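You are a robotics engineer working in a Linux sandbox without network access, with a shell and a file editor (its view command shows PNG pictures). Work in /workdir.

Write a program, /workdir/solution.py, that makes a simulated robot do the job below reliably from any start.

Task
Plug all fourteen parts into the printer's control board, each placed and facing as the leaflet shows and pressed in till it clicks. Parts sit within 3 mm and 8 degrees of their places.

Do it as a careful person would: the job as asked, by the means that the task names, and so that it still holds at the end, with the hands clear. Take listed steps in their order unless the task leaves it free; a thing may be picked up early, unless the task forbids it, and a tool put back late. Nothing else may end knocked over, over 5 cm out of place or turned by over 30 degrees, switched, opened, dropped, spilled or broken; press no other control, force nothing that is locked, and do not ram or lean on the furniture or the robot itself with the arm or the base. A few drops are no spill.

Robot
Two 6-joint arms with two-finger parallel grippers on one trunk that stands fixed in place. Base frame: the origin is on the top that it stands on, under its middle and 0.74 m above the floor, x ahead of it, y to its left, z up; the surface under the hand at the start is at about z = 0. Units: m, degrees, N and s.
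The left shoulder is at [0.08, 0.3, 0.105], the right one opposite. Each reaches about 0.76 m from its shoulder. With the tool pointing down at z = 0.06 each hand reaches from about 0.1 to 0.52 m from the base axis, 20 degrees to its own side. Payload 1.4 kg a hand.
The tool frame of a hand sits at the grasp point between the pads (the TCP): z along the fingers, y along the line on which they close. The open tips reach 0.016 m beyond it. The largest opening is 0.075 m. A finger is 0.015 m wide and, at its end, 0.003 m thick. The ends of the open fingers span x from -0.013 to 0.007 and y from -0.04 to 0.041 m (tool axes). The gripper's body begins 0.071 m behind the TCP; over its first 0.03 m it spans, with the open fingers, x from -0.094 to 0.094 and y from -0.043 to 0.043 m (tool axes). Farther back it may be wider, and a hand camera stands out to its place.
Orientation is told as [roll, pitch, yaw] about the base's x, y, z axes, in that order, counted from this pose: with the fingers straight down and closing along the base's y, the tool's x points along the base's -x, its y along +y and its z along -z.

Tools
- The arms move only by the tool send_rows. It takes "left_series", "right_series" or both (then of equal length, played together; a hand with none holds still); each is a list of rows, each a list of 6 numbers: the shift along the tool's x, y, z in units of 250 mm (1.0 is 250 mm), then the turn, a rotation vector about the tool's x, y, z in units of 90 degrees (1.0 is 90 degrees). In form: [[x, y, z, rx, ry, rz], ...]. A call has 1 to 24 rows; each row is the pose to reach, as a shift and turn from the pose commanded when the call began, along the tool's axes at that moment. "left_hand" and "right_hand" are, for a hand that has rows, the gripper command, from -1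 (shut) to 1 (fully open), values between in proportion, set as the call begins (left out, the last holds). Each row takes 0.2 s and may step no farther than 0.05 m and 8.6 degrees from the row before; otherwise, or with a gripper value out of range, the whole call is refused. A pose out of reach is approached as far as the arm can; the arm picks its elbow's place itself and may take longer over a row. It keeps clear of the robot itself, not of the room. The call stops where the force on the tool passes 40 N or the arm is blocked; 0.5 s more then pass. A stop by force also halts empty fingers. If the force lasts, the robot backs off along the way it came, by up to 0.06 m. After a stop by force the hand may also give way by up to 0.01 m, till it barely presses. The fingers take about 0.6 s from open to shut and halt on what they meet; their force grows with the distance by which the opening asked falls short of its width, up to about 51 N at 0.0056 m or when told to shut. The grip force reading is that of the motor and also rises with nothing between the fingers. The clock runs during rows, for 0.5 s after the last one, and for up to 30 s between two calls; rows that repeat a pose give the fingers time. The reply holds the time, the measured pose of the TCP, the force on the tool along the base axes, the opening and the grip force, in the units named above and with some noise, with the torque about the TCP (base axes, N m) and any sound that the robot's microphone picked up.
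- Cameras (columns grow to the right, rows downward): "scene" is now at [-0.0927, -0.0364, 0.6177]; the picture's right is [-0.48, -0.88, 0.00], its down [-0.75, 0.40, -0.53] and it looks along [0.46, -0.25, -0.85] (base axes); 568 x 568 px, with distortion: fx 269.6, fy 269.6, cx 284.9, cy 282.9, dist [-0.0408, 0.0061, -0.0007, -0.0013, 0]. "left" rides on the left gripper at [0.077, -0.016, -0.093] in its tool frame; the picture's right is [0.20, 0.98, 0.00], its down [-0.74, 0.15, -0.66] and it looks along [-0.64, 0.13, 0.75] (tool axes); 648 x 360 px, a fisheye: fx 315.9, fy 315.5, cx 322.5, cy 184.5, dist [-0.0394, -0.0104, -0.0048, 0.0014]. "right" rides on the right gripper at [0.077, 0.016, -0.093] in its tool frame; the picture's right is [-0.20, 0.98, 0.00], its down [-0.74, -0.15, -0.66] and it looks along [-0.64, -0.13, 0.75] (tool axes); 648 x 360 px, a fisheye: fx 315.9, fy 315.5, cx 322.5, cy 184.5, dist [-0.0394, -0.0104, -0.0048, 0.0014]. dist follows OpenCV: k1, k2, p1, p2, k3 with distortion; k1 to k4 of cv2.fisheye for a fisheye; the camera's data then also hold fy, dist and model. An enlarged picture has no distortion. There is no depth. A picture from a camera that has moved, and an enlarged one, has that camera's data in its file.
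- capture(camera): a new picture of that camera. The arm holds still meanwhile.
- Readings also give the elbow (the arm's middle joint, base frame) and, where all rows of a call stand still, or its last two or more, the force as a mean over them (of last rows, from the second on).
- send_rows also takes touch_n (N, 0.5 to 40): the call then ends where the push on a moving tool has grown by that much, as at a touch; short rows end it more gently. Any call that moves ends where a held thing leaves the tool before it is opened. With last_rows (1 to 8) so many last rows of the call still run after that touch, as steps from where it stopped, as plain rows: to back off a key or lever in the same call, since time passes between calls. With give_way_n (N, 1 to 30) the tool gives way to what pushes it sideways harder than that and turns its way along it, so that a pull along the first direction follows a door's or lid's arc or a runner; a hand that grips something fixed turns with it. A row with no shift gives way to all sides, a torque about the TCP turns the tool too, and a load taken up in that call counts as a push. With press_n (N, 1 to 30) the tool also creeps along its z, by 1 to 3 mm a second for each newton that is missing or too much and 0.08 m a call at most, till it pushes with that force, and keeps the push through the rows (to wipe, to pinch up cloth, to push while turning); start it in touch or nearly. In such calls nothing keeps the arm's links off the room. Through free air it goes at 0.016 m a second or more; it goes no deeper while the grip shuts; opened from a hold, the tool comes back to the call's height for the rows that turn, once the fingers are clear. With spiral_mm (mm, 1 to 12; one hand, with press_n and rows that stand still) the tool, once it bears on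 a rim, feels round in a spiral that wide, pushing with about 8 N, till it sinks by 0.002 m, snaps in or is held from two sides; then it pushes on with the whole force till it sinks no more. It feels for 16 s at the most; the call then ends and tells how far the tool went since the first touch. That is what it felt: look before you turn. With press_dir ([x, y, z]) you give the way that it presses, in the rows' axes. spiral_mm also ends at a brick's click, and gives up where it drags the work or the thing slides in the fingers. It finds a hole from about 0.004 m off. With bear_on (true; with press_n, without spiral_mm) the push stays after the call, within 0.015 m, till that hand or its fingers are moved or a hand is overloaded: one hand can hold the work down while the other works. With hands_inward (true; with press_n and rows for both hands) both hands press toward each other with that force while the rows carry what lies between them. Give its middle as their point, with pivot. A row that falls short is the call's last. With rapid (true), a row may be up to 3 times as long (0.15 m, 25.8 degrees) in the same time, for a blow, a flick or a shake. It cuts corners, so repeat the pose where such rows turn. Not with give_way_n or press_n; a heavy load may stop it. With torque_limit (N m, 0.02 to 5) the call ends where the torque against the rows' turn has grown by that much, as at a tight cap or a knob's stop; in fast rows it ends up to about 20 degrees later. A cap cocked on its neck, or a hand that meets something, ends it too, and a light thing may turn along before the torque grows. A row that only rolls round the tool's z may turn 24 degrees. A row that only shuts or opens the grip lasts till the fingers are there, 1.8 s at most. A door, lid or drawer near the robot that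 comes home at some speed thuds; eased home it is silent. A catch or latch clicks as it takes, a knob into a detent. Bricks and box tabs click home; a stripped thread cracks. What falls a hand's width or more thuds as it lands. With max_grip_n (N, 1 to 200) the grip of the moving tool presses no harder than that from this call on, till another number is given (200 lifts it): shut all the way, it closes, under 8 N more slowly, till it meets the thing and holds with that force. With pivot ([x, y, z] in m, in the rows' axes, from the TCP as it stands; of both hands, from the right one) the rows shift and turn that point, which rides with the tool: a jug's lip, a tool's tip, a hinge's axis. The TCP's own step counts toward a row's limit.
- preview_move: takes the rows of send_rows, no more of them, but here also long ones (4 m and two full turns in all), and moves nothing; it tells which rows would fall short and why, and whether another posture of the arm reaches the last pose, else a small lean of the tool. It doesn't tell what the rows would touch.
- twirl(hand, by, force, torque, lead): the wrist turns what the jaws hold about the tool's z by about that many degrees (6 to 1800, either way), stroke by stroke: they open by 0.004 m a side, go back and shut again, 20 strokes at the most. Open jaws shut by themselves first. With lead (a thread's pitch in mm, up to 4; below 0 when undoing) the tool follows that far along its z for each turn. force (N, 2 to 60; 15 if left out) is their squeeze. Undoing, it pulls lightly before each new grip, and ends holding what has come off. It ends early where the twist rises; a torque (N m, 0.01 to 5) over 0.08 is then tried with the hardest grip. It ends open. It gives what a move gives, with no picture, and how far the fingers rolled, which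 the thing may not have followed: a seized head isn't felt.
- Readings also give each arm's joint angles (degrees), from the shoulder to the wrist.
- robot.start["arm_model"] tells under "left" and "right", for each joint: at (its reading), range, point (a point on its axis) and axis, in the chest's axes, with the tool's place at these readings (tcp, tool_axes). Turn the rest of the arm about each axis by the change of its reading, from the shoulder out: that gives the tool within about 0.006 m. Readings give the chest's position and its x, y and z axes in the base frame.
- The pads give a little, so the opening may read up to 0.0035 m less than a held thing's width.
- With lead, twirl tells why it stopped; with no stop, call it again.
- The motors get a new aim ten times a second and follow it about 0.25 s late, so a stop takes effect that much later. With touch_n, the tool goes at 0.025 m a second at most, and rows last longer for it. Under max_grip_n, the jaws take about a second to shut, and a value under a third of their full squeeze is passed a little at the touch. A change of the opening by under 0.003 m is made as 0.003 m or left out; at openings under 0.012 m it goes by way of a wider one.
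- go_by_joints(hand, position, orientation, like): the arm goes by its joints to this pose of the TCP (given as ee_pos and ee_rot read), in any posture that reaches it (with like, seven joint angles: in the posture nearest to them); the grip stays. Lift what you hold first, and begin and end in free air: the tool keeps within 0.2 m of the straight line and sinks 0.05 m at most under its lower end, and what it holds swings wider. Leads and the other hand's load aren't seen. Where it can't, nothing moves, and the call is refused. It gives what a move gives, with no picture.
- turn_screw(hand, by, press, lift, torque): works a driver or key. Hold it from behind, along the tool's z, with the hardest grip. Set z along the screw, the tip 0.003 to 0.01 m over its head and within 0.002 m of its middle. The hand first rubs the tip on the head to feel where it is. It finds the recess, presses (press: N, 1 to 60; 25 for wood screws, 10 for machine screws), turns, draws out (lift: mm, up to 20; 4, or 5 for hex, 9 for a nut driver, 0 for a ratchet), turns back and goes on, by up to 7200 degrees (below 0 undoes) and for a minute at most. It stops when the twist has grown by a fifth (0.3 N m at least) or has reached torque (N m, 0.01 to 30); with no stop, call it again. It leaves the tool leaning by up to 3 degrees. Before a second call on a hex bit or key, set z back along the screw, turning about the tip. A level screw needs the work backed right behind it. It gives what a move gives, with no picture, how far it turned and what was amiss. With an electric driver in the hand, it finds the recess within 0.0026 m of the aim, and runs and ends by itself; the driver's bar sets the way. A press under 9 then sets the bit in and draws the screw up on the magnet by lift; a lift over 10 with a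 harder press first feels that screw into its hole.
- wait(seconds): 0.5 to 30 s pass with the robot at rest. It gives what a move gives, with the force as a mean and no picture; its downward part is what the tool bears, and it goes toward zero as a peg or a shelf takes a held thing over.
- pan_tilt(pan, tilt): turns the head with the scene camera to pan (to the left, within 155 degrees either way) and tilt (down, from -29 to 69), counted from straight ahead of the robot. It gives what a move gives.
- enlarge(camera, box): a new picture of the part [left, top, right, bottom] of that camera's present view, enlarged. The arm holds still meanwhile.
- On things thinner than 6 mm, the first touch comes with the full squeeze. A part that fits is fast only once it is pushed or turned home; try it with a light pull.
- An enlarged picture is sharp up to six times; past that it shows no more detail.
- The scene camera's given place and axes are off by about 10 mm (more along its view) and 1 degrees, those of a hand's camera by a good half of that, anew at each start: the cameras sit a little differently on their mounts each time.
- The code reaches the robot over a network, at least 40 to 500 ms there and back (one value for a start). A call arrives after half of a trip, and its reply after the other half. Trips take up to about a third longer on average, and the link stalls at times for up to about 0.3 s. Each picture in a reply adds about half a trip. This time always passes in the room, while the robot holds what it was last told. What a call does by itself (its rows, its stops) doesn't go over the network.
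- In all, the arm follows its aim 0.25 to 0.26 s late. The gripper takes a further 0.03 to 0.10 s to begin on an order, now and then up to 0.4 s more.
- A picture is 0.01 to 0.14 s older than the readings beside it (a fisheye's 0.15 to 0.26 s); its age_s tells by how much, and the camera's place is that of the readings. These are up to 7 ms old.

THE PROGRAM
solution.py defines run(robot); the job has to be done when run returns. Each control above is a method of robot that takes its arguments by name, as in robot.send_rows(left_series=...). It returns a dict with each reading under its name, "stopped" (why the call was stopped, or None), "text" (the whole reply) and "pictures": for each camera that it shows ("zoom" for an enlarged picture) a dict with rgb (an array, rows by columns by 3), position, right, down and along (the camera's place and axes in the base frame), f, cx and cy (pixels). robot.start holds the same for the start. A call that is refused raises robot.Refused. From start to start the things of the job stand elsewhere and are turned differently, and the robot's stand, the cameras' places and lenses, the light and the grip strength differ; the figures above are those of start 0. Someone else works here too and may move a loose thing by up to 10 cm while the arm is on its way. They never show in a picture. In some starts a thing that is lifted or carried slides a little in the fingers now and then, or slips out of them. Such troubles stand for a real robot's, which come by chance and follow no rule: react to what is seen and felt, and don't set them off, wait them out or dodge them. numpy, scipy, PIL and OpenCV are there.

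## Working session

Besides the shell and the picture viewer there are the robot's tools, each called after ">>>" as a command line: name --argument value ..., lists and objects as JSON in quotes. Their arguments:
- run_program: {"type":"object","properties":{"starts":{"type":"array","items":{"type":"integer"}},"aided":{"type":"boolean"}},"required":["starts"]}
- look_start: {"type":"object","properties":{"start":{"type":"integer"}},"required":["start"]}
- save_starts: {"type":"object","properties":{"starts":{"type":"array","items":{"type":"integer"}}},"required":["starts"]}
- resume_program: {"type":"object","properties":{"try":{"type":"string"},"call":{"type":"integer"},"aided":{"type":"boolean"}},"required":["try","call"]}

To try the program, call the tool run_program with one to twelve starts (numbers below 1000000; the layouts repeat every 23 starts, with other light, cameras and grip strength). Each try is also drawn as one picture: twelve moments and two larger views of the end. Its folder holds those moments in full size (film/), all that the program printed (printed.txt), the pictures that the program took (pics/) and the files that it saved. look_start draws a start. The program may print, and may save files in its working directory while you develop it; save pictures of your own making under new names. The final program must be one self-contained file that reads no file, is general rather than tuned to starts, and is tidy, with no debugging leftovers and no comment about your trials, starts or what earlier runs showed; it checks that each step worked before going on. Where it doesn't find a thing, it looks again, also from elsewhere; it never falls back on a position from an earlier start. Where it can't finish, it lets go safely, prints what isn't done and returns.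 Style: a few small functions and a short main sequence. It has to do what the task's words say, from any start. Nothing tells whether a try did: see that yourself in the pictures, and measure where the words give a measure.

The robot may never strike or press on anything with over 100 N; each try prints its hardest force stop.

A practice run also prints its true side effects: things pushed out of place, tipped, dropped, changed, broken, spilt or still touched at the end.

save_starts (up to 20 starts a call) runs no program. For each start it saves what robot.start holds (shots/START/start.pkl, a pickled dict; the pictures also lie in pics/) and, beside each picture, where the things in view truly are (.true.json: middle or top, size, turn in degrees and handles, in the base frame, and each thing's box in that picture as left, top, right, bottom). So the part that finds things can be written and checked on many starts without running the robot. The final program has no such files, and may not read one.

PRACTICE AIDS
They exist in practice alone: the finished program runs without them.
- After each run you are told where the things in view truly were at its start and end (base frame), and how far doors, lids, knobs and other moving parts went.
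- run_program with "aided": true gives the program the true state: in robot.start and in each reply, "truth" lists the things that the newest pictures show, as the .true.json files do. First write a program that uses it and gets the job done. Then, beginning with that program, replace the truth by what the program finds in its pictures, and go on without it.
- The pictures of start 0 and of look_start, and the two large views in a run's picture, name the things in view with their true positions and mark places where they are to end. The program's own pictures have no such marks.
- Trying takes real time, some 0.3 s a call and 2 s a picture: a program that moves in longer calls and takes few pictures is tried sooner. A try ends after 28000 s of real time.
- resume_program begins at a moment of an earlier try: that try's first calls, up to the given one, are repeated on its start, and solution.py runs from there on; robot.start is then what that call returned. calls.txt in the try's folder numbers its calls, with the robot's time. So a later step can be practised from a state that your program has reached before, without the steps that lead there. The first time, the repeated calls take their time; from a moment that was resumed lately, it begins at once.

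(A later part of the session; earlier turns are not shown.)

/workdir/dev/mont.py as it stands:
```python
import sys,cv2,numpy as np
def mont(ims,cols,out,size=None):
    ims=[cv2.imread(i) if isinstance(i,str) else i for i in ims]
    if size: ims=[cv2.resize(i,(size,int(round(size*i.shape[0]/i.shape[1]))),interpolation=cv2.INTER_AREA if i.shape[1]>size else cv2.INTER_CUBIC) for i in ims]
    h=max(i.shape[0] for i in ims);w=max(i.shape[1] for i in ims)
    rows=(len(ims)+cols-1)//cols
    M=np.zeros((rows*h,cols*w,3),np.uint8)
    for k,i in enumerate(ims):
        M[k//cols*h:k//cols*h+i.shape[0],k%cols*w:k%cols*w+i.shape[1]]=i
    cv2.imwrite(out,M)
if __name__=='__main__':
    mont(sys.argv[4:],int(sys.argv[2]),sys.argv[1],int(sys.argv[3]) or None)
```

View /tmp/a.png

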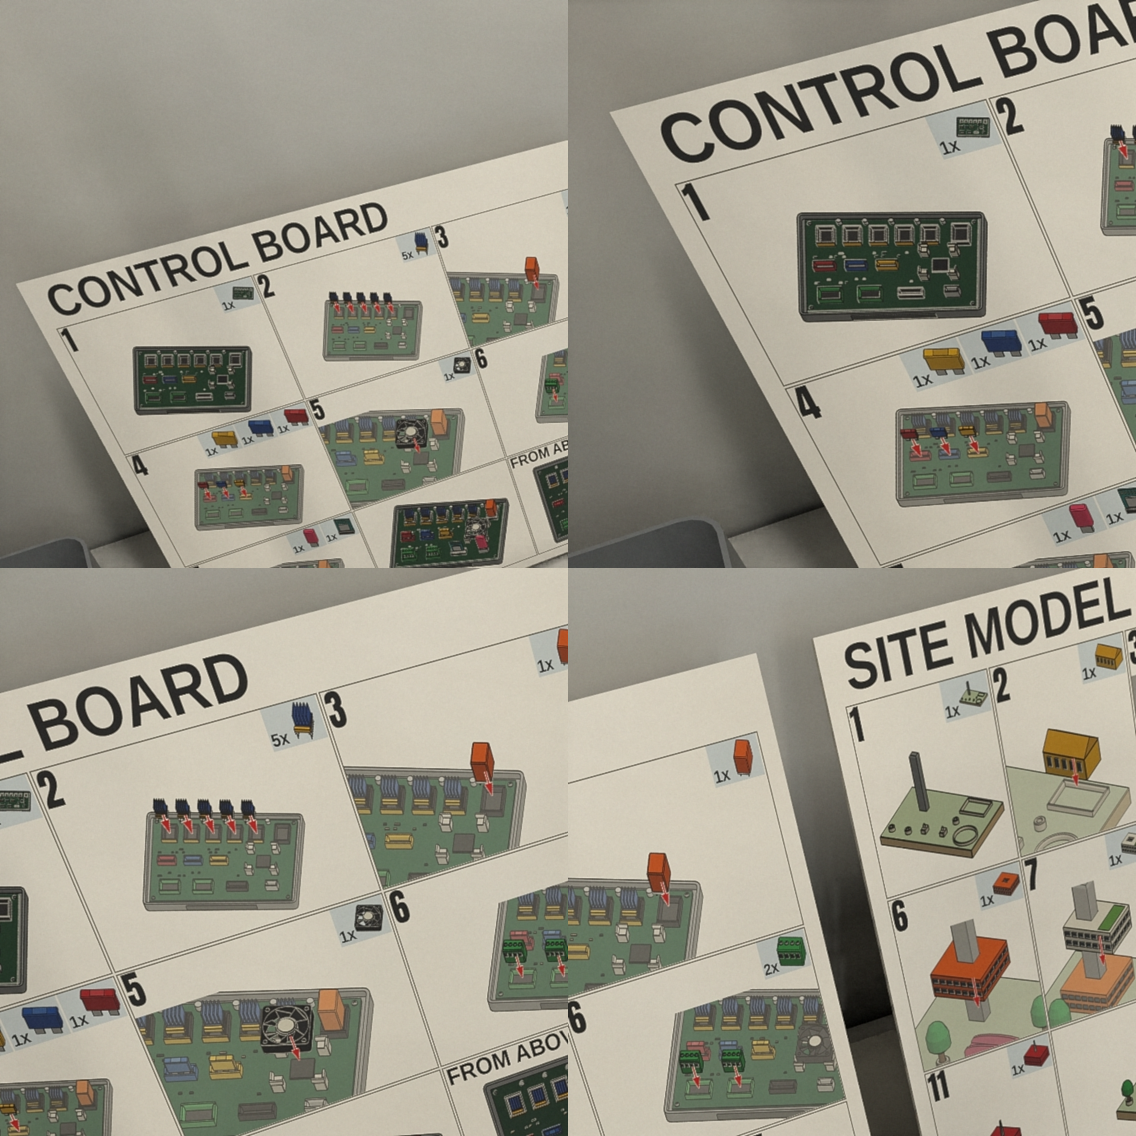

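View /tmp/b.png

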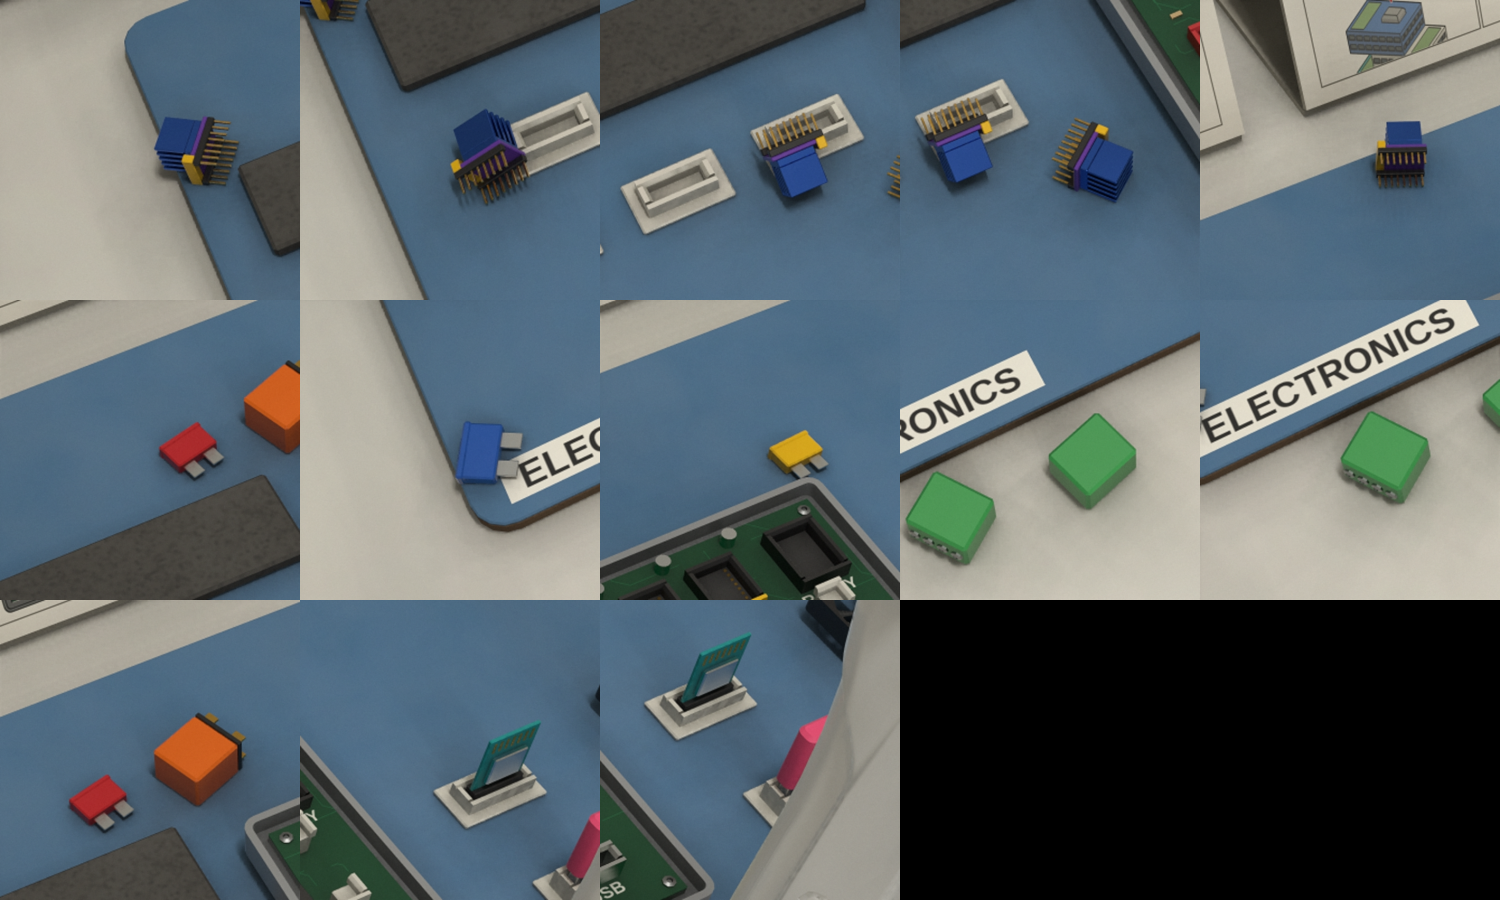

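```bash
cd /workdir; p=runs/005_start0/pics; python3 dev/mont.py /tmp/a.png 3 520 $p/00[3-7]_zoom.png $p/024_right.png; python3 dev/mont.py /tmp/b.png 2 0 $p/025_zoom.png $p/029_zoom.png
```

```text
(no output)
```

View /tmp/a.png

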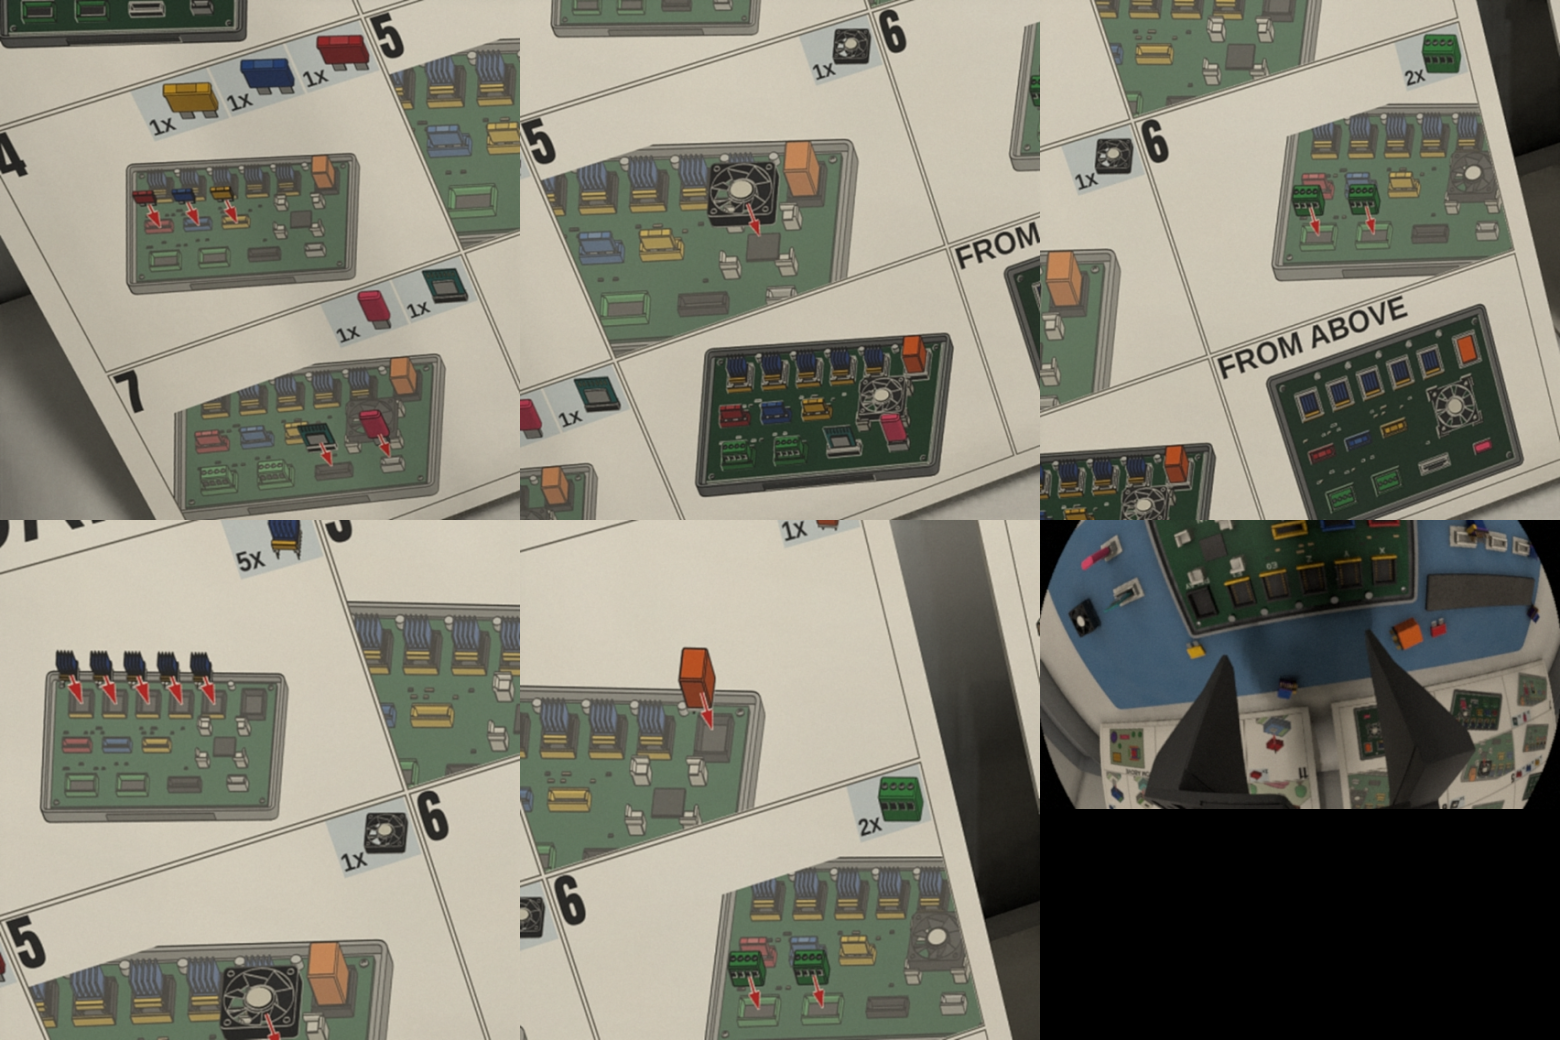

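View /tmp/b.png

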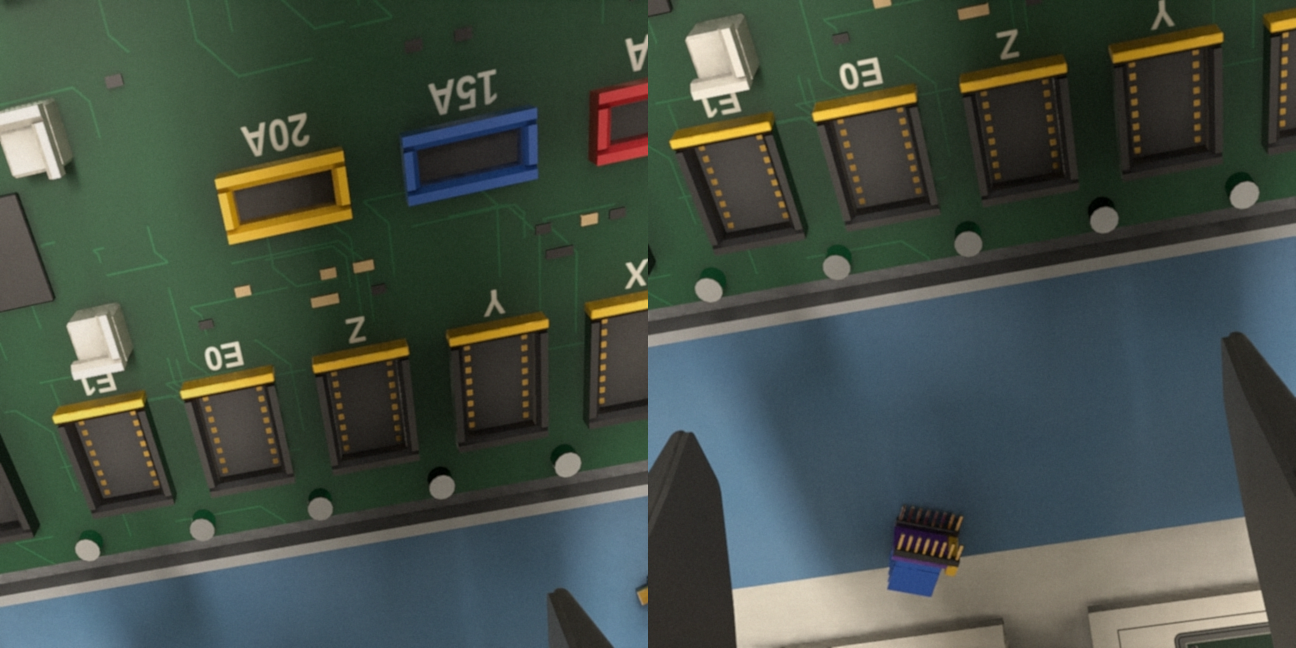

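```bash
cd /workdir
cat > solution.py <<'EOF'
import numpy as np, cv2, pickle
from scipy.spatial.transform import Rotation as Rot
R0=np.diag([-1.,1.,-1.])
def rot_of(e): return Rot.from_euler('xyz',e,degrees=True).as_matrix()@R0
def eul_of(R): return Rot.from_matrix(R@R0).as_euler('xyz',degrees=True)
def proj(p,P):
    d=np.array(P)-p['position']; x=d@p['right']/(d@p['along']); y=d@p['down']/(d@p['along'])
    r2=x*x+y*y;k=p['dist']; s=1+k[0]*r2+k[1]*r2*r2
    return np.array([p['f']*x*s+p['cx'],p['f']*y*s+p['cy']])
def run(robot):
    r=robot.pan_tilt(pan=-10,tilt=50)
    print(r['text'],list(r['pictures']))
    p=robot.capture(camera='scene')['pictures']['scene']
    for pos,e,g in (([0.28,-0.05,0.10],[0,0,48],1),([0.28,-0.05,0.10],[0,0,-42],1),([0.28,-0.05,0.10],[0,0,138],-1),([0.25,-0.03,0.12],[60,0,30],-1),([0.25,-0.03,0.12],[60,0,30],1)):
        try:
            r=robot.go_by_joints(hand='right',position=pos,orientation=e)
        except robot.Refused as x:
            print('refused',pos,e,x); continue
        r=robot.send_rows(right_series=[[0]*6]*4,right_hand=g)
        print(r['text'],list(r['pictures']), list(r))
        c=np.array(r['right_ee_pos'])-0.07*rot_of(r['right_ee_rot'])[:,2]
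        u,v=proj(p,c)
        robot.enlarge(camera='scene',box=[int(u-65),int(v-65),int(u+65),int(v+65)])
        robot.capture(camera='left')
EOF
```

```text
(no output)
```

>>> run_program --starts '[0]'

```text
start 0: the program ran to its end; ended at 22 s after 22 calls; force stops 0; side effects: none; picture: runs/006_start0/film.png
truly, at the start (base frame, m): stepper driver middle [0.365, -0.029, 0.016], turned 32.0 degrees; stepper driver middle [0.27, -0.057, 0.019], turned 84.0 degrees; stepper driver middle [0.26, -0.17, 0.021], turned 180.0 degrees; stepper driver middle [0.234, -0.209, 0.016], turned -167.0 degrees; stepper driver middle [0.426, -0.382, 0.016], turned -50.0 degrees; red blade fuse middle [0.376, -0.205, 0.011], turned 104.0 degrees; blue blade fuse middle [0.182, -0.032, 0.011], turned 150.0 degrees; yellow blade fuse middle [0.355, -0.469, 0.011], turned 95.0 degrees; terminal block middle [0.134, -0.134, 0.007], turned 107.0 degrees; terminal block middle [0.137, -0.086, 0.007], turned -145.0 degrees; heater relay middle [0.376, -0.247, 0.016], turned -113.0 degrees; wireless card middle [0.268, -0.52, 0.027], turned -90.0 degrees; firmware stick middle [0.213, -0.52, 0.031], turned -90.0 degrees; board fan middle [0.268, -0.605, 0.02], turned -90.0 degrees; drop off tray middle [0.458, 0.27, 0.03], turned -90.0 degrees; electronics board middle [0.298, -0.35, 0.01], turned -90.0 degrees
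truly, at the end (base frame, m): stepper driver middle [0.365, -0.029, 0.016], turned 32.0 degrees; stepper driver middle [0.27, -0.057, 0.019], turned 84.0 degrees; stepper driver middle [0.26, -0.17, 0.021], turned 180.0 degrees; stepper driver middle [0.234, -0.209, 0.016], turned -167.0 degrees; stepper driver middle [0.426, -0.382, 0.016], turned -50.0 degrees; red blade fuse middle [0.376, -0.205, 0.011], turned 104.0 degrees; blue blade fuse middle [0.182, -0.032, 0.011], turned 150.0 degrees; terminal block middle [0.134, -0.134, 0.007], turned 107.0 degrees; terminal block middle [0.137, -0.086, 0.007], turned -145.0 degrees; heater relay middle [0.376, -0.247, 0.016], turned -113.0 degrees; wireless card middle [0.268, -0.52, 0.027], turned -90.0 degrees; firmware stick middle [0.213, -0.52, 0.031], turned -90.0 degrees; board fan middle [0.268, -0.605, 0.02], turned -90.0 degrees; drop off tray middle [0.458, 0.27, 0.03], turned -90.0 degrees; control board leaflet middle [0.572, -0.125, 0.133], turned -90.0 degrees; control board case middle [0.258, -0.35, 0.023], turned -90.0 degrees
2, 0.03]
left_ft_torque: [0.01, -0.01, -0.01]
left_opening: 0.075
left_gripper_force: 0.0
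left_joint angles: [0.5, 24.7, 0.0, 76.3, 79.3, 89.4, 0.9]
left_elbow: [0.1901, 0.2989, 0.3449]
right_ee_pos: [0.2516, -0.0305, 0.1236]
right_ee_rot: [59.0, -1.3, 30.3]
right_ft_force: [0.3, 0.3, 3.1]
right_mean force: [0.6, -0.36, 2.31]
right_ft_torque: [-0.06, -0.02, 0.05]
right_opening: 0.0
right_gripper_force: 34.5
right_joint angles: [29.2, 18.2, 0.0, 102.1, 60.3, 31.0, -2.1]
right_elbow: [0.1489, -0.2502, 0.356]
right joints allow a turn about the tool's z of: [120.0, -120.0]
chest position: [-0.0001, 0.0001, 0.1049]
chest axes: [[1.0, 0.0, 0.0], [0.0, 1.0, 0.0], [0.0, 0.0, 1.0]]
head pan, tilt: [-9.9, 50.0] [] ['stopped', 'text', 'time', 'left_ee_pos', 'left_ee_rot', 'left_ft_force', 'left_mean force', 'left_ft_torque', 'left_opening', 'left_gripper_force', 'left_joint angles', 'left_elbow', 'right_ee_pos', 'right_ee_rot', 'right_ft_force', 'right_mean force', 'right_ft_torque', 'right_opening', 'right_gripper_force', 'right_joint angles', 'right_elbow', "right joints allow a turn about the tool's z of", 'chest position', 'chest axes', 'head pan, tilt', 'pictures']
time: 21.1
left_ee_pos: [0.3974, 0.2942, 0.1174]
left_ee_rot: [-0.6, 0.2, 0.4]
left_ft_force: [0.7, 0.6, 0.6]
left_mean force: [-0.05, -0.18, -0.02]
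left_ft_torque: [-0.01, -0.02, 0.0]
left_opening: 0.075
left_gripper_force: 0.1
left_joint angles: [0.5, 24.7, 0.0, 76.3, 79.3, 89.4, 0.9]
left_elbow: [0.1901, 0.2989, 0.3449]
right_ee_pos: [0.2507, -0.031, 0.1223]
right_ee_rot: [59.0, -0.9, 30.2]
right_ft_force: [-2.1, 0.4, 1.7]
right_mean force: [-0.92, -0.24, 1.48]
right_ft_torque: [-0.1, -0.04, 0.01]
right_opening: 0.0747
right_gripper_force: 0.1
right_joint angles: [29.2, 18.2, 0.0, 102.4, 60.2, 31.0, -2.0]
right_elbow: [0.1489, -0.2502, 0.356]
right joints allow a turn about the tool's z of: [120.0, -120.0]
chest position: [-0.0001, 0.0001, 0.1049]
chest axes: [[1.0, 0.0, 0.0], [0.0, 1.0, 0.0], [0.0, 0.0, 1.0]]
head pan, tilt: [-9.9, 50.0] [] ['stopped', 'text', 'time', 'left_ee_pos', 'left_ee_rot', 'left_ft_force', 'left_mean force', 'left_ft_torque', 'left_opening', 'left_gripper_force', 'left_joint angles', 'left_elbow', 'right_ee_pos', 'right_ee_rot', 'right_ft_force', 'right_mean force', 'right_ft_torque', 'right_opening', 'right_gripper_force', 'right_joint angles', 'right_elbow', "right joints allow a turn about the tool's z of", 'chest position', 'chest axes', 'head pan, tilt', 'pictures']
```

```bash
cd /workdir; p=runs/006_start0/pics; ls $p/*.png | tr '\n' ' '; python3 dev/mont.py /tmp/a.png 3 500 $p/*_zoom.png $p/006_left.png; grep -n refused runs/006_start0/printed.txt
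```

```text
runs/006_start0/pics/000_left.png runs/006_start0/pics/000_right.png runs/006_start0/pics/000_scene.png runs/006_start0/pics/002_scene.png runs/006_start0/pics/005_zoom.png runs/006_start0/pics/006_left.png runs/006_start0/pics/010_zoom.png runs/006_start0/pics/011_left.png runs/006_start0/pics/015_zoom.png runs/006_start0/pics/016_left.png runs/006_start0/pics/019_zoom.png runs/006_start0/pics/020_left.png runs/006_start0/pics/024_zoom.png runs/006_start0/pics/025_left.png 
```

View /tmp/a.png

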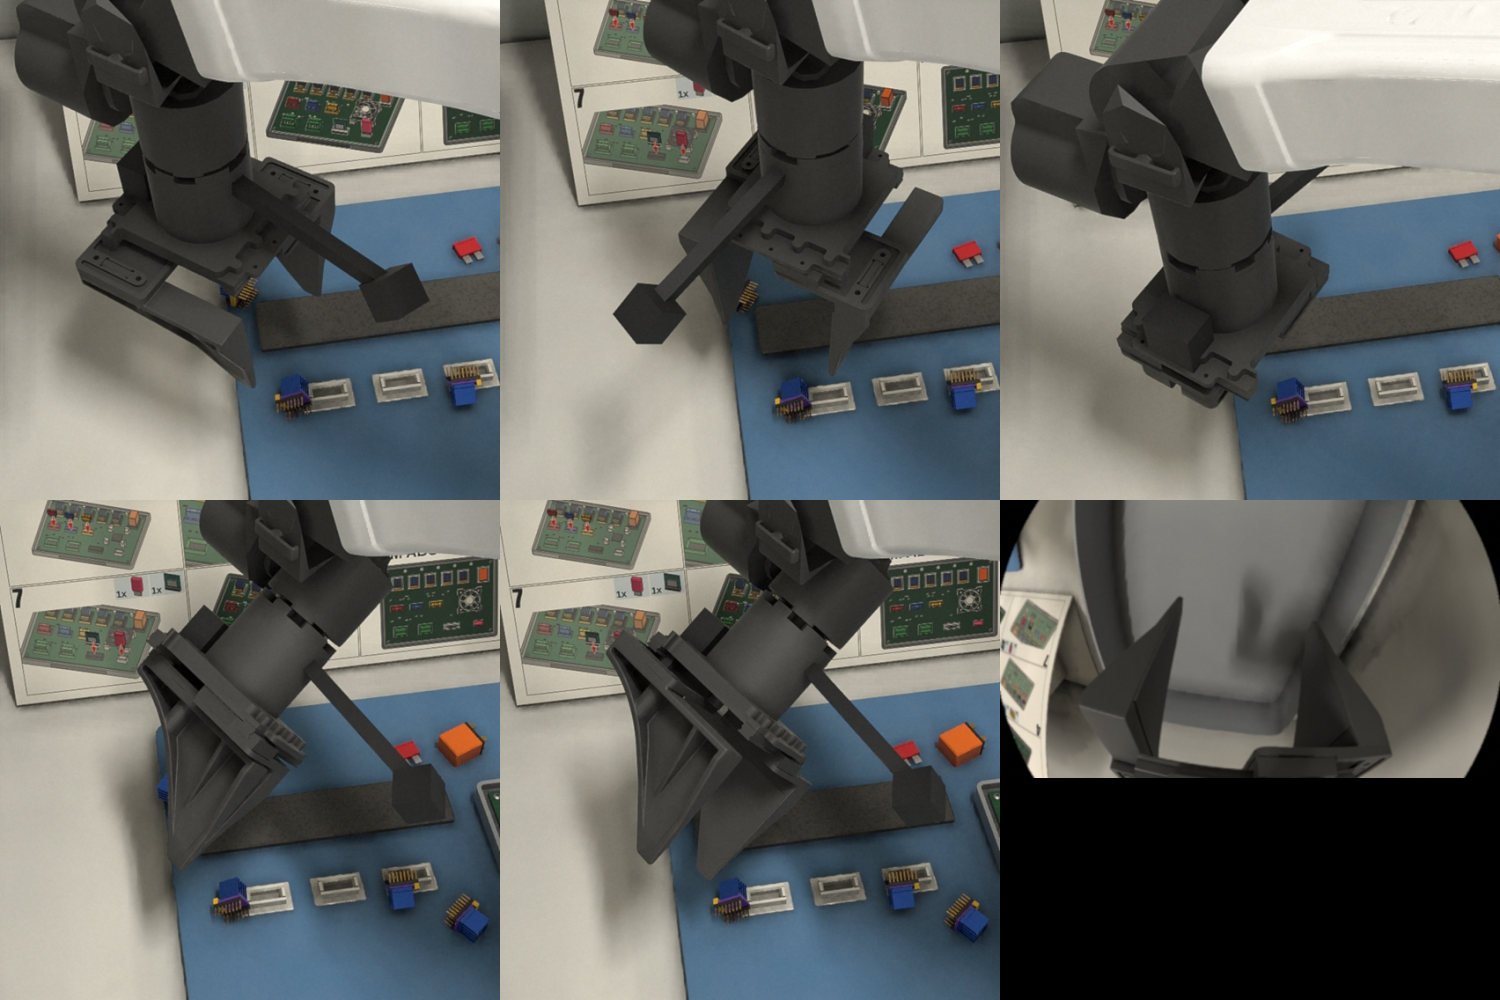

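```bash
cd /workdir; p=runs/006_start0/pics; python3 - <<'EOF'
import cv2,numpy as np,sys
sys.path.insert(0,'dev')
from mont import mont
p='runs/006_start0/pics/'
ims=[]
for n in ['005','010','019','024']:
    im=cv2.imread(p+n+'_zoom.png')[120:470,60:530]
    im=(255*np.clip(im/140.,0,1)**0.8).astype(np.uint8)
    ims.append(im)
mont(ims,2,'/tmp/a.png',720)
EOF
```

```text
(no output)
```

View /tmp/a.png

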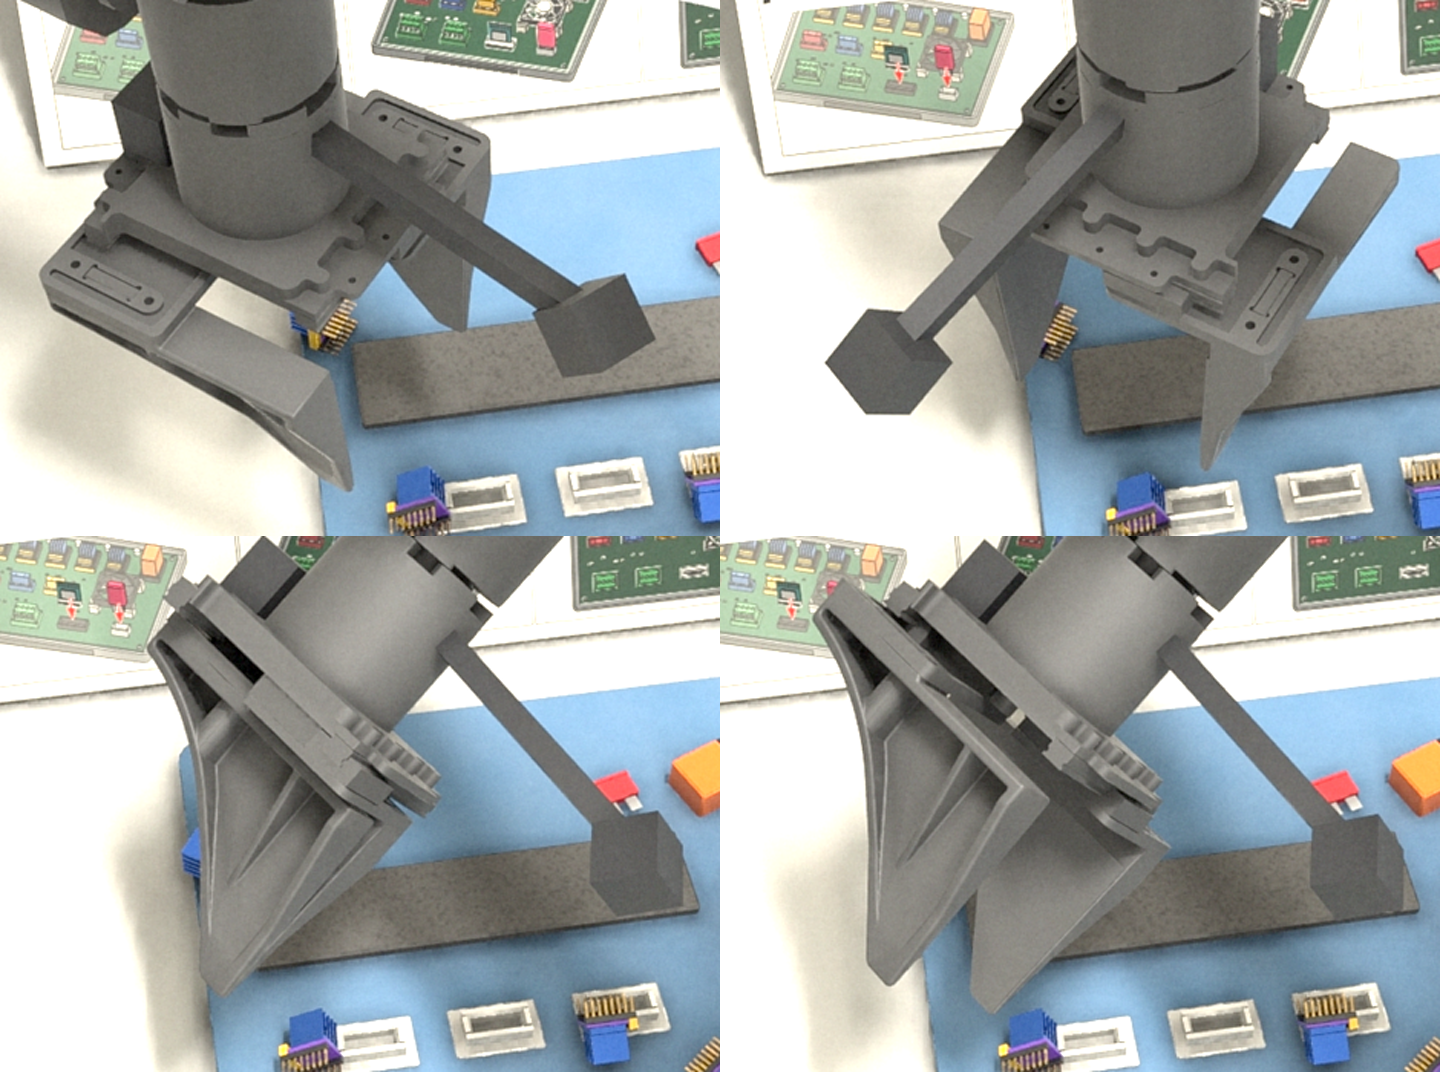

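```bash
cd /workdir; cat > dev/base.py <<'EOF'
import numpy as np, cv2, pickle, time
from scipy.spatial.transform import Rotation as Rot
DOWN=np.diag([-1.,1.,-1.])
def pose(R=np.eye(3),p=(0,0,0)):
    T=np.eye(4);T[:3,:3]=R;T[:3,3]=p;return T
def rotv(v): return cv2.Rodrigues(np.asarray(v,float))[0]
def vec(R): return Rot.from_matrix(R[:3,:3]).as_rotvec()
def inv(T): return pose(T[:3,:3].T,-T[:3,:3].T@T[:3,3])
def app(T,P): return P@T[:3,:3].T+T[:3,3]
def rot_of(e): return Rot.from_euler('xyz',e,degrees=True).as_matrix()@DOWN
def eul_of(R): return Rot.from_matrix(R[:3,:3]@DOWN).as_euler('xyz',degrees=True)
IDX=[0,1,3,4,5,6]
class Chain:
    def __init__(s,start,side):
        m=start['arm_model'][side];ch=np.array(start['chest position'])*1000
        s.at=np.radians(m['at'])[IDX];s.lo,s.hi=np.radians(m['range'])[IDX].T
        s.pt=np.array(m['point'])[IDX]*1000+ch
        s.ax=np.array(m['axis'])[IDX];s.ax/=np.linalg.norm(s.ax,axis=1)[:,None]
        s.T0=pose(Rot.from_matrix(np.array(m['tool_axes']).T).as_matrix(),np.array(m['tcp'])*1000+ch)
    def fk(s,q,jac=False):
        R=np.eye(3);t=np.zeros(3);P=[];A=[]
        for p,a,d in zip(s.pt,s.ax,q-s.at):
            P.append(R@p+t);A.append(R@a)
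            Ri=rotv(a*d);t=t+R@(p-Ri@p);R=R@Ri
        T=pose(R,t)@s.T0
        if not jac: return T
        P=np.array(P);A=np.array(A)
        return T,np.hstack([np.cross(A,T[:3,3]-P),A]).T,P
    def ik(s,T,q=None,margin=np.radians(2)):
        if q is None:
            q=s.at.copy();d=T[:2,3]-s.pt[0,:2];q[0]=np.arctan2(d[1],d[0])*s.ax[0,2]
        W=np.array([1,1,1,150,150,150.])
        for i in range(40):
            C,J,_=s.fk(q,True)
            e=np.r_[T[:3,3]-C[:3,3],cv2.Rodrigues(T[:3,:3]@C[:3,:3].T)[0].ravel()]*W
            if np.linalg.norm(e)<0.05: return q
            J=J*W[:,None]
            dq=np.linalg.solve(J.T@J+20*np.eye(6),J.T@e)
            q=np.clip(q+dq*min(1,0.5/abs(dq).max()),s.lo+margin,s.hi-margin)
        return None
LOG=[]
class Arm:
    def __init__(s,robot,side):
        s.robot=robot;s.side=side;s.ch=Chain(robot.start,side);s.take(robot.start)
    def take(s,r):
        s.r=r;s.T=pose(rot_of(r[s.side+'_ee_rot']),np.array(r[s.side+'_ee_pos'])*1000)
        s.q=np.radians(r[s.side+'_joint angles'])[IDX];s.opening=r[s.side+'_opening']*1000
        s.F=np.array(r.get(s.side+'_mean force',r[s.side+'_ft_force']))
        return r
    def rows(s,poses,opening=None,**kw):
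        I=inv(s.T);rows=[[float(v) for v in np.r_[(I@P)[:3,3]/250,vec(I@P)/(np.pi/2)]] for P in poses]
        kw[s.side+'_series']=rows
        if opening is not None: kw[s.side+'_hand']=float(np.clip(opening/37.5-1,-1,1))
        return s.take(s.robot.send_rows(**kw))
    def line(s,T,step=30,turn=6,hold=0,**kw):
        d=T[:3,3]-s.T[:3,3];w=vec(T@inv(s.T))
        n=int(max(1,np.ceil(np.linalg.norm(d)/step),np.ceil(np.degrees(np.linalg.norm(w))/turn)))
        P=[pose(rotv(w*k/n)@s.T[:3,:3],s.T[:3,3]+d*k/n) for k in range(1,n+1)]+[T]*hold
        while P:
            r=s.rows(P[:24],**kw);P=P[24:]
            if r['stopped']: break
        return r
    def joints(s,q,**kw):
        q0=s.q.copy();n=1
        while True:
            P=[s.ch.fk(q0+(q-q0)*k/n) for k in range(n+1)]
            if all(np.linalg.norm(a[:3,3]-b[:3,3])<35 and np.linalg.norm(vec(a@inv(b)))<np.radians(7) for a,b in zip(P,P[1:])): break
            n+=1
        P=P[1:]
        while P:
            s.T=s.ch.fk(s.q) if False else s.T
            try: r=s.rows(P[:24],**kw)
            except s.robot.Refused: r=s.line(P[0]); P=P[1:]; continue
            P=P[24:]
            if r['stopped']: break
        return r
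def cam_pose(p): return pose(Rot.from_matrix(np.array([p['right'],p['down'],p['along']]).T).as_matrix(),np.array(p['position'])*1000)
def project(p,X):
    if 'dist' not in p: return X[...,:2]/X[...,2:]*p['f']+[p['cx'],p['cy']]
    k=p['dist'];xy=X[...,:2]
    if p['model']=='fisheye':
        r=np.linalg.norm(xy,axis=-1,keepdims=True)+1e-9;t=np.arctan2(r,X[...,2:]);t2=t*t
        xy=xy/r*t*(1+t2*(k[0]+t2*(k[1]+t2*(k[2]+t2*k[3]))))
    else:
        xy=xy/X[...,2:];x,y=xy[...,:1],xy[...,1:];r2=x*x+y*y
        xy=xy*(1+r2*(k[0]+r2*(k[1]+r2*k[4])))+np.concatenate([2*k[2]*x*y+k[3]*(r2+2*x*x),k[2]*(r2+2*y*y)+2*k[3]*x*y],-1)
    return xy*[p['f'],p['fy']]+[p['cx'],p['cy']]
def shot(robot,cam,box=None,arm=None,tag=None):
    if box is None: p=robot.capture(camera=cam)['pictures'][cam]
    else: p=robot.enlarge(camera=cam,box=[int(round(b)) for b in box])['pictures']['zoom']
    e=dict(p);e['cam']=cam;e['tag']=tag;e['box']=box
    if arm: e.update(T=arm.T.copy(),q=arm.q.copy(),opening=arm.opening,F=arm.F.copy())
    LOG.append(e);return e
def save(): pickle.dump(LOG,open('log.pkl','wb'))
def box_round(p,C,P,pad=0,W=648,H=360):
    uv=project(p,app(inv(C),P));lo=uv.min(0)-pad;hi=uv.max(0)+pad
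    return [max(0,lo[0]),max(0,lo[1]),min(W,hi[0]),min(H,hi[1])]
EOF
cat > dev/e1.py <<'EOF'
def run(robot):
    a=Arm(robot,'right');rng=np.random.default_rng(1)
    wide=robot.start['pictures']['right'];X=inv(a.T)@cam_pose(wide)
    C0=np.array([t['centre'] for t in robot.start['truth'] if t['name']=='board fan'][0])*1000+[-10,255,0]
    C0[2]=20
    corners=np.array([[sx*76,sy*108,0] for sx in(-1,1) for sy in(-1,1)])+C0
    n=0;t0=time.time()
    while n<24:
        yaw=rng.uniform(-110,110);R=rot_of([0,0,yaw])@rotv([0,np.radians(rng.uniform(-15,50)),0])@rotv([np.radians(rng.uniform(-20,20)),0,0])
        ray=(R@X[:3,:3])@np.array([0,-0.27,1]);ray/=np.linalg.norm(ray)
        cam=C0-ray*rng.uniform(190,280);T=pose(R,cam-R@X[:3,3])
        if T[2,3]<85 or T[0,3]>430 or np.linalg.norm(T[:2,3]-[60,-300])<170: continue
        if np.linalg.norm(cam[:2]-[60,-300])<130: continue
        q=a.ch.ik(T)
        if q is None: continue
        if min(a.ch.fk(a.q+(q-a.q)*k/10)[2,3] for k in range(11))<75: continue
        a.joints(q);r=a.rows([a.T]*2)
        d=inv(T)@a.T
        print(n,np.degrees(a.q).round(1),(a.T[:3,3]-T[:3,3]).round(1),np.degrees(vec(d)).round(1),r['stopped'],'fk err',(a.ch.fk(a.q)[:3,3]-a.T[:3,3]).round(2),round(time.time()-t0))
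        p=shot(robot,'right',None,a,n)
        shot(robot,'right',box_round(p,cam_pose(p),corners,5),a,n)
        n+=1
    a.joints(a.ch.ik(pose(rot_of([0,0,-100]),[30,-550,130])))
    p=shot(robot,'scene')
    shot(robot,'scene',box_round(p,cam_pose(p),corners,5,568,568))
    save()
EOF
cat dev/base.py dev/e1.py > solution.py
```

```text
(no output)
```

>>> run_program --starts '[0]' --aided true

```text
start 0: the program ran to its end; ended at 162 s after 117 calls; force stops 0; side effects: none; picture: runs/007_start0/film.png
truly, at the start (base frame, m): stepper driver middle [0.365, -0.029, 0.016], turned 32.0 degrees; stepper driver middle [0.27, -0.057, 0.019], turned 84.0 degrees; stepper driver middle [0.26, -0.17, 0.021], turned 180.0 degrees; stepper driver middle [0.234, -0.209, 0.016], turned -167.0 degrees; stepper driver middle [0.426, -0.382, 0.016], turned -50.0 degrees; red blade fuse middle [0.376, -0.205, 0.011], turned 104.0 degrees; blue blade fuse middle [0.182, -0.032, 0.011], turned 150.0 degrees; yellow blade fuse middle [0.355, -0.469, 0.011], turned 95.0 degrees; terminal block middle [0.134, -0.134, 0.007], turned 107.0 degrees; terminal block middle [0.137, -0.086, 0.007], turned -145.0 degrees; heater relay middle [0.376, -0.247, 0.016], turned -113.0 degrees; wireless card middle [0.268, -0.52, 0.027], turned -90.0 degrees; firmware stick middle [0.213, -0.52, 0.031], turned -90.0 degrees; board fan middle [0.268, -0.605, 0.02], turned -90.0 degrees; drop off tray middle [0.458, 0.27, 0.03], turned -90.0 degrees; electronics board middle [0.298, -0.35, 0.01], turned -90.0 degrees
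truly, at the end (base frame, m): stepper driver middle [0.365, -0.029, 0.016], turned 32.0 degrees; stepper driver middle [0.27, -0.057, 0.019], turned 84.0 degrees; stepper driver middle [0.26, -0.17, 0.021], turned 180.0 degrees; stepper driver middle [0.234, -0.209, 0.016], turned -167.0 degrees; stepper driver middle [0.426, -0.382, 0.016], turned -50.0 degrees; red blade fuse middle [0.376, -0.205, 0.011], turned 104.0 degrees; blue blade fuse middle [0.182, -0.032, 0.011], turned 150.0 degrees; yellow blade fuse middle [0.355, -0.469, 0.011], turned 95.0 degrees; terminal block middle [0.134, -0.134, 0.007], turned 107.0 degrees; terminal block middle [0.137, -0.086, 0.007], turned -145.0 degrees; heater relay middle [0.376, -0.247, 0.016], turned -113.0 degrees; wireless card middle [0.268, -0.52, 0.027], turned -90.0 degrees; firmware stick middle [0.213, -0.52, 0.031], turned -90.0 degrees; board fan middle [0.268, -0.605, 0.02], turned -90.0 degrees; drop off tray middle [0.458, 0.27, 0.03], turned -90.0 degrees; control board case middle [0.258, -0.35, 0.023], turned -90.0 degrees
 -12.7 130.7  75.2 119.9 -63.6] [-0.6  0.4 -0.9] [-0.1  0.3 -1.3] None fk err [ 0.29 -0.03 -0.08] 10
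2 [-44.6  -4.1 120.3  73.2  72.2  56.8] [ 1.3  0.8 -0.5] [-0.6  0.6  1.2] None fk err [-0.06 -0.14 -0.19] 17
3 [ 43.9   0.9 124.7  81.8 124.8 -32. ] [ 0.3 -1.2 -0.9] [-0.   0.1 -0.9] None fk err [-0.19  0.06 -0.19] 24
4 [  8.2 -17.4 115.4  81.7 107.4  56.2] [-2.8 -3.2 -4. ] [ 3.1 -0.4 -2.8] None fk err [-0.05  0.43 -0.22] 29
5 [ 12.4 -17.9 126.9  69.5 103.2 -73.2] [ 3.1 -0.9  8.1] [ 1.4 -0.1  1.9] None fk err [-0.09  0.14 -0.46] 34
6 [-18.2 -32.6 132.2  68.   79.  -89.1] [-0.1  1.4  0.6] [-0.7 -0.1 -0.4] None fk err [ 0.12 -0.09 -0.1 ] 38
7 [ -9.9   0.9 109.3  76.9  94.5  17.1] [-2.9  1.2 -4.7] [-1.2 -0.2 -0.4] None fk err [-0.15  0.24 -0.39] 42
8 [  3.9 -10.6 117.8  75.3  97.1 -63.5] [3.6 1.1 1.9] [-0.8  0.2  0.7] None fk err [-0.14  0.11 -0.22] 47
9 [   1.    -8.8  117.9   78.3   95.1 -108.3] [ 3.2 -1.6  3.8] [ 1.1  1.8 -0.5] None fk err [-0.19 -0.24 -0.23] 51
10 [-27.    6.8 105.4  81.7  78.3 -16.7] [-6.1  0.3 -4.4] [ 0.7  1.2 -0.6] None fk err [-0.24  0.19 -0.14] 56
11 [-27.4  -6.9 107.6  81.9  79.7  20.6] [7.2 0.3 1.8] [-1.2  0.6  0.3] None fk err [ 0.15 -0.02 -0.28] 59
12 [-47.4 -11.8 124.2  71.5  71.5  46.6] [-5.  -3.2  0.2] [ 1.3 -0.8  0. ] None fk err [0.11 0.2  0.04] 63
13 [ 30.5 -16.5 122.4  82.2 116.3 -48.4] [ 0.5 -1.3  1.1] [ 0.2  0.3 -1.4] None fk err [-0.37  0.08 -0.08] 72
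14 [-30.4   9.9 100.6  84.6  76.4  -3.7] [1.5 0.5 5.7] [ 0.7 -1.4 -1.9] None fk err [-0.21 -0.06 -0.22] 77
15 [ 28.5   1.4 117.4  80.7 115.5 -46.2] [2.6 0.6 2.2] [-2.  -1.   0.9] None fk err [-0.11 -0.02  0.1 ] 83
16 [-47.5  12.6 108.7  81.3  67.6  26.6] [-0.7  0.2 -1.4] [ 0.6 -1.2 -2.2] None fk err [-0.   -0.    0.13] 89
17 [-17.7 -29.4 122.6  74.7  90.8  82.7] [ 4.3 -1.3  6.7] [0.5 1.1 1.1] None fk err [ 0.06 -0.09 -0.28] 93
18 [-41.5 -24.4 122.5  75.1  73.4  44.9] [ 1.9 -2.3 -1.9] [-0.5 -1.9 -0.2] None fk err [-0.01  0.48 -0.09] 97
19 [-29.2 -10.3 120.2  70.9  80.   24.3] [-6.5  6.1 -1.6] [-0.4  2.5  1. ] None fk err [-0.07  0.3  -0.18] 101
20 [ 16.3   9.5 111.6  77.8 110.  -33.6] [ 0.2 -1.3 -1.6] [ 1.  -0.5  1. ] None fk err [-0.01  0.23 -0.19] 106
21 [ -5.1 -26.9 123.6  74.2 102.2  96.3] [ 3.1 -1.2  4.1] [ 0.4 -0.9 -2.4] None fk err [0.32 0.18 0.01] 112
22 [ 20.1   7.9 112.4  82.7 109.2 -67.6] [-0.4 -0.1  1. ] [-0.   0.3 -1.1] None fk err [0.45 0.2  0.  ] 120
23 [-22.8  -6.8 108.3  86.   81.1 -99.1] [ 2.8 -1.1 -2.7] [-1.7  1.5 -0.8] None fk err [ 0.23  0.3  -0.16] 124
```

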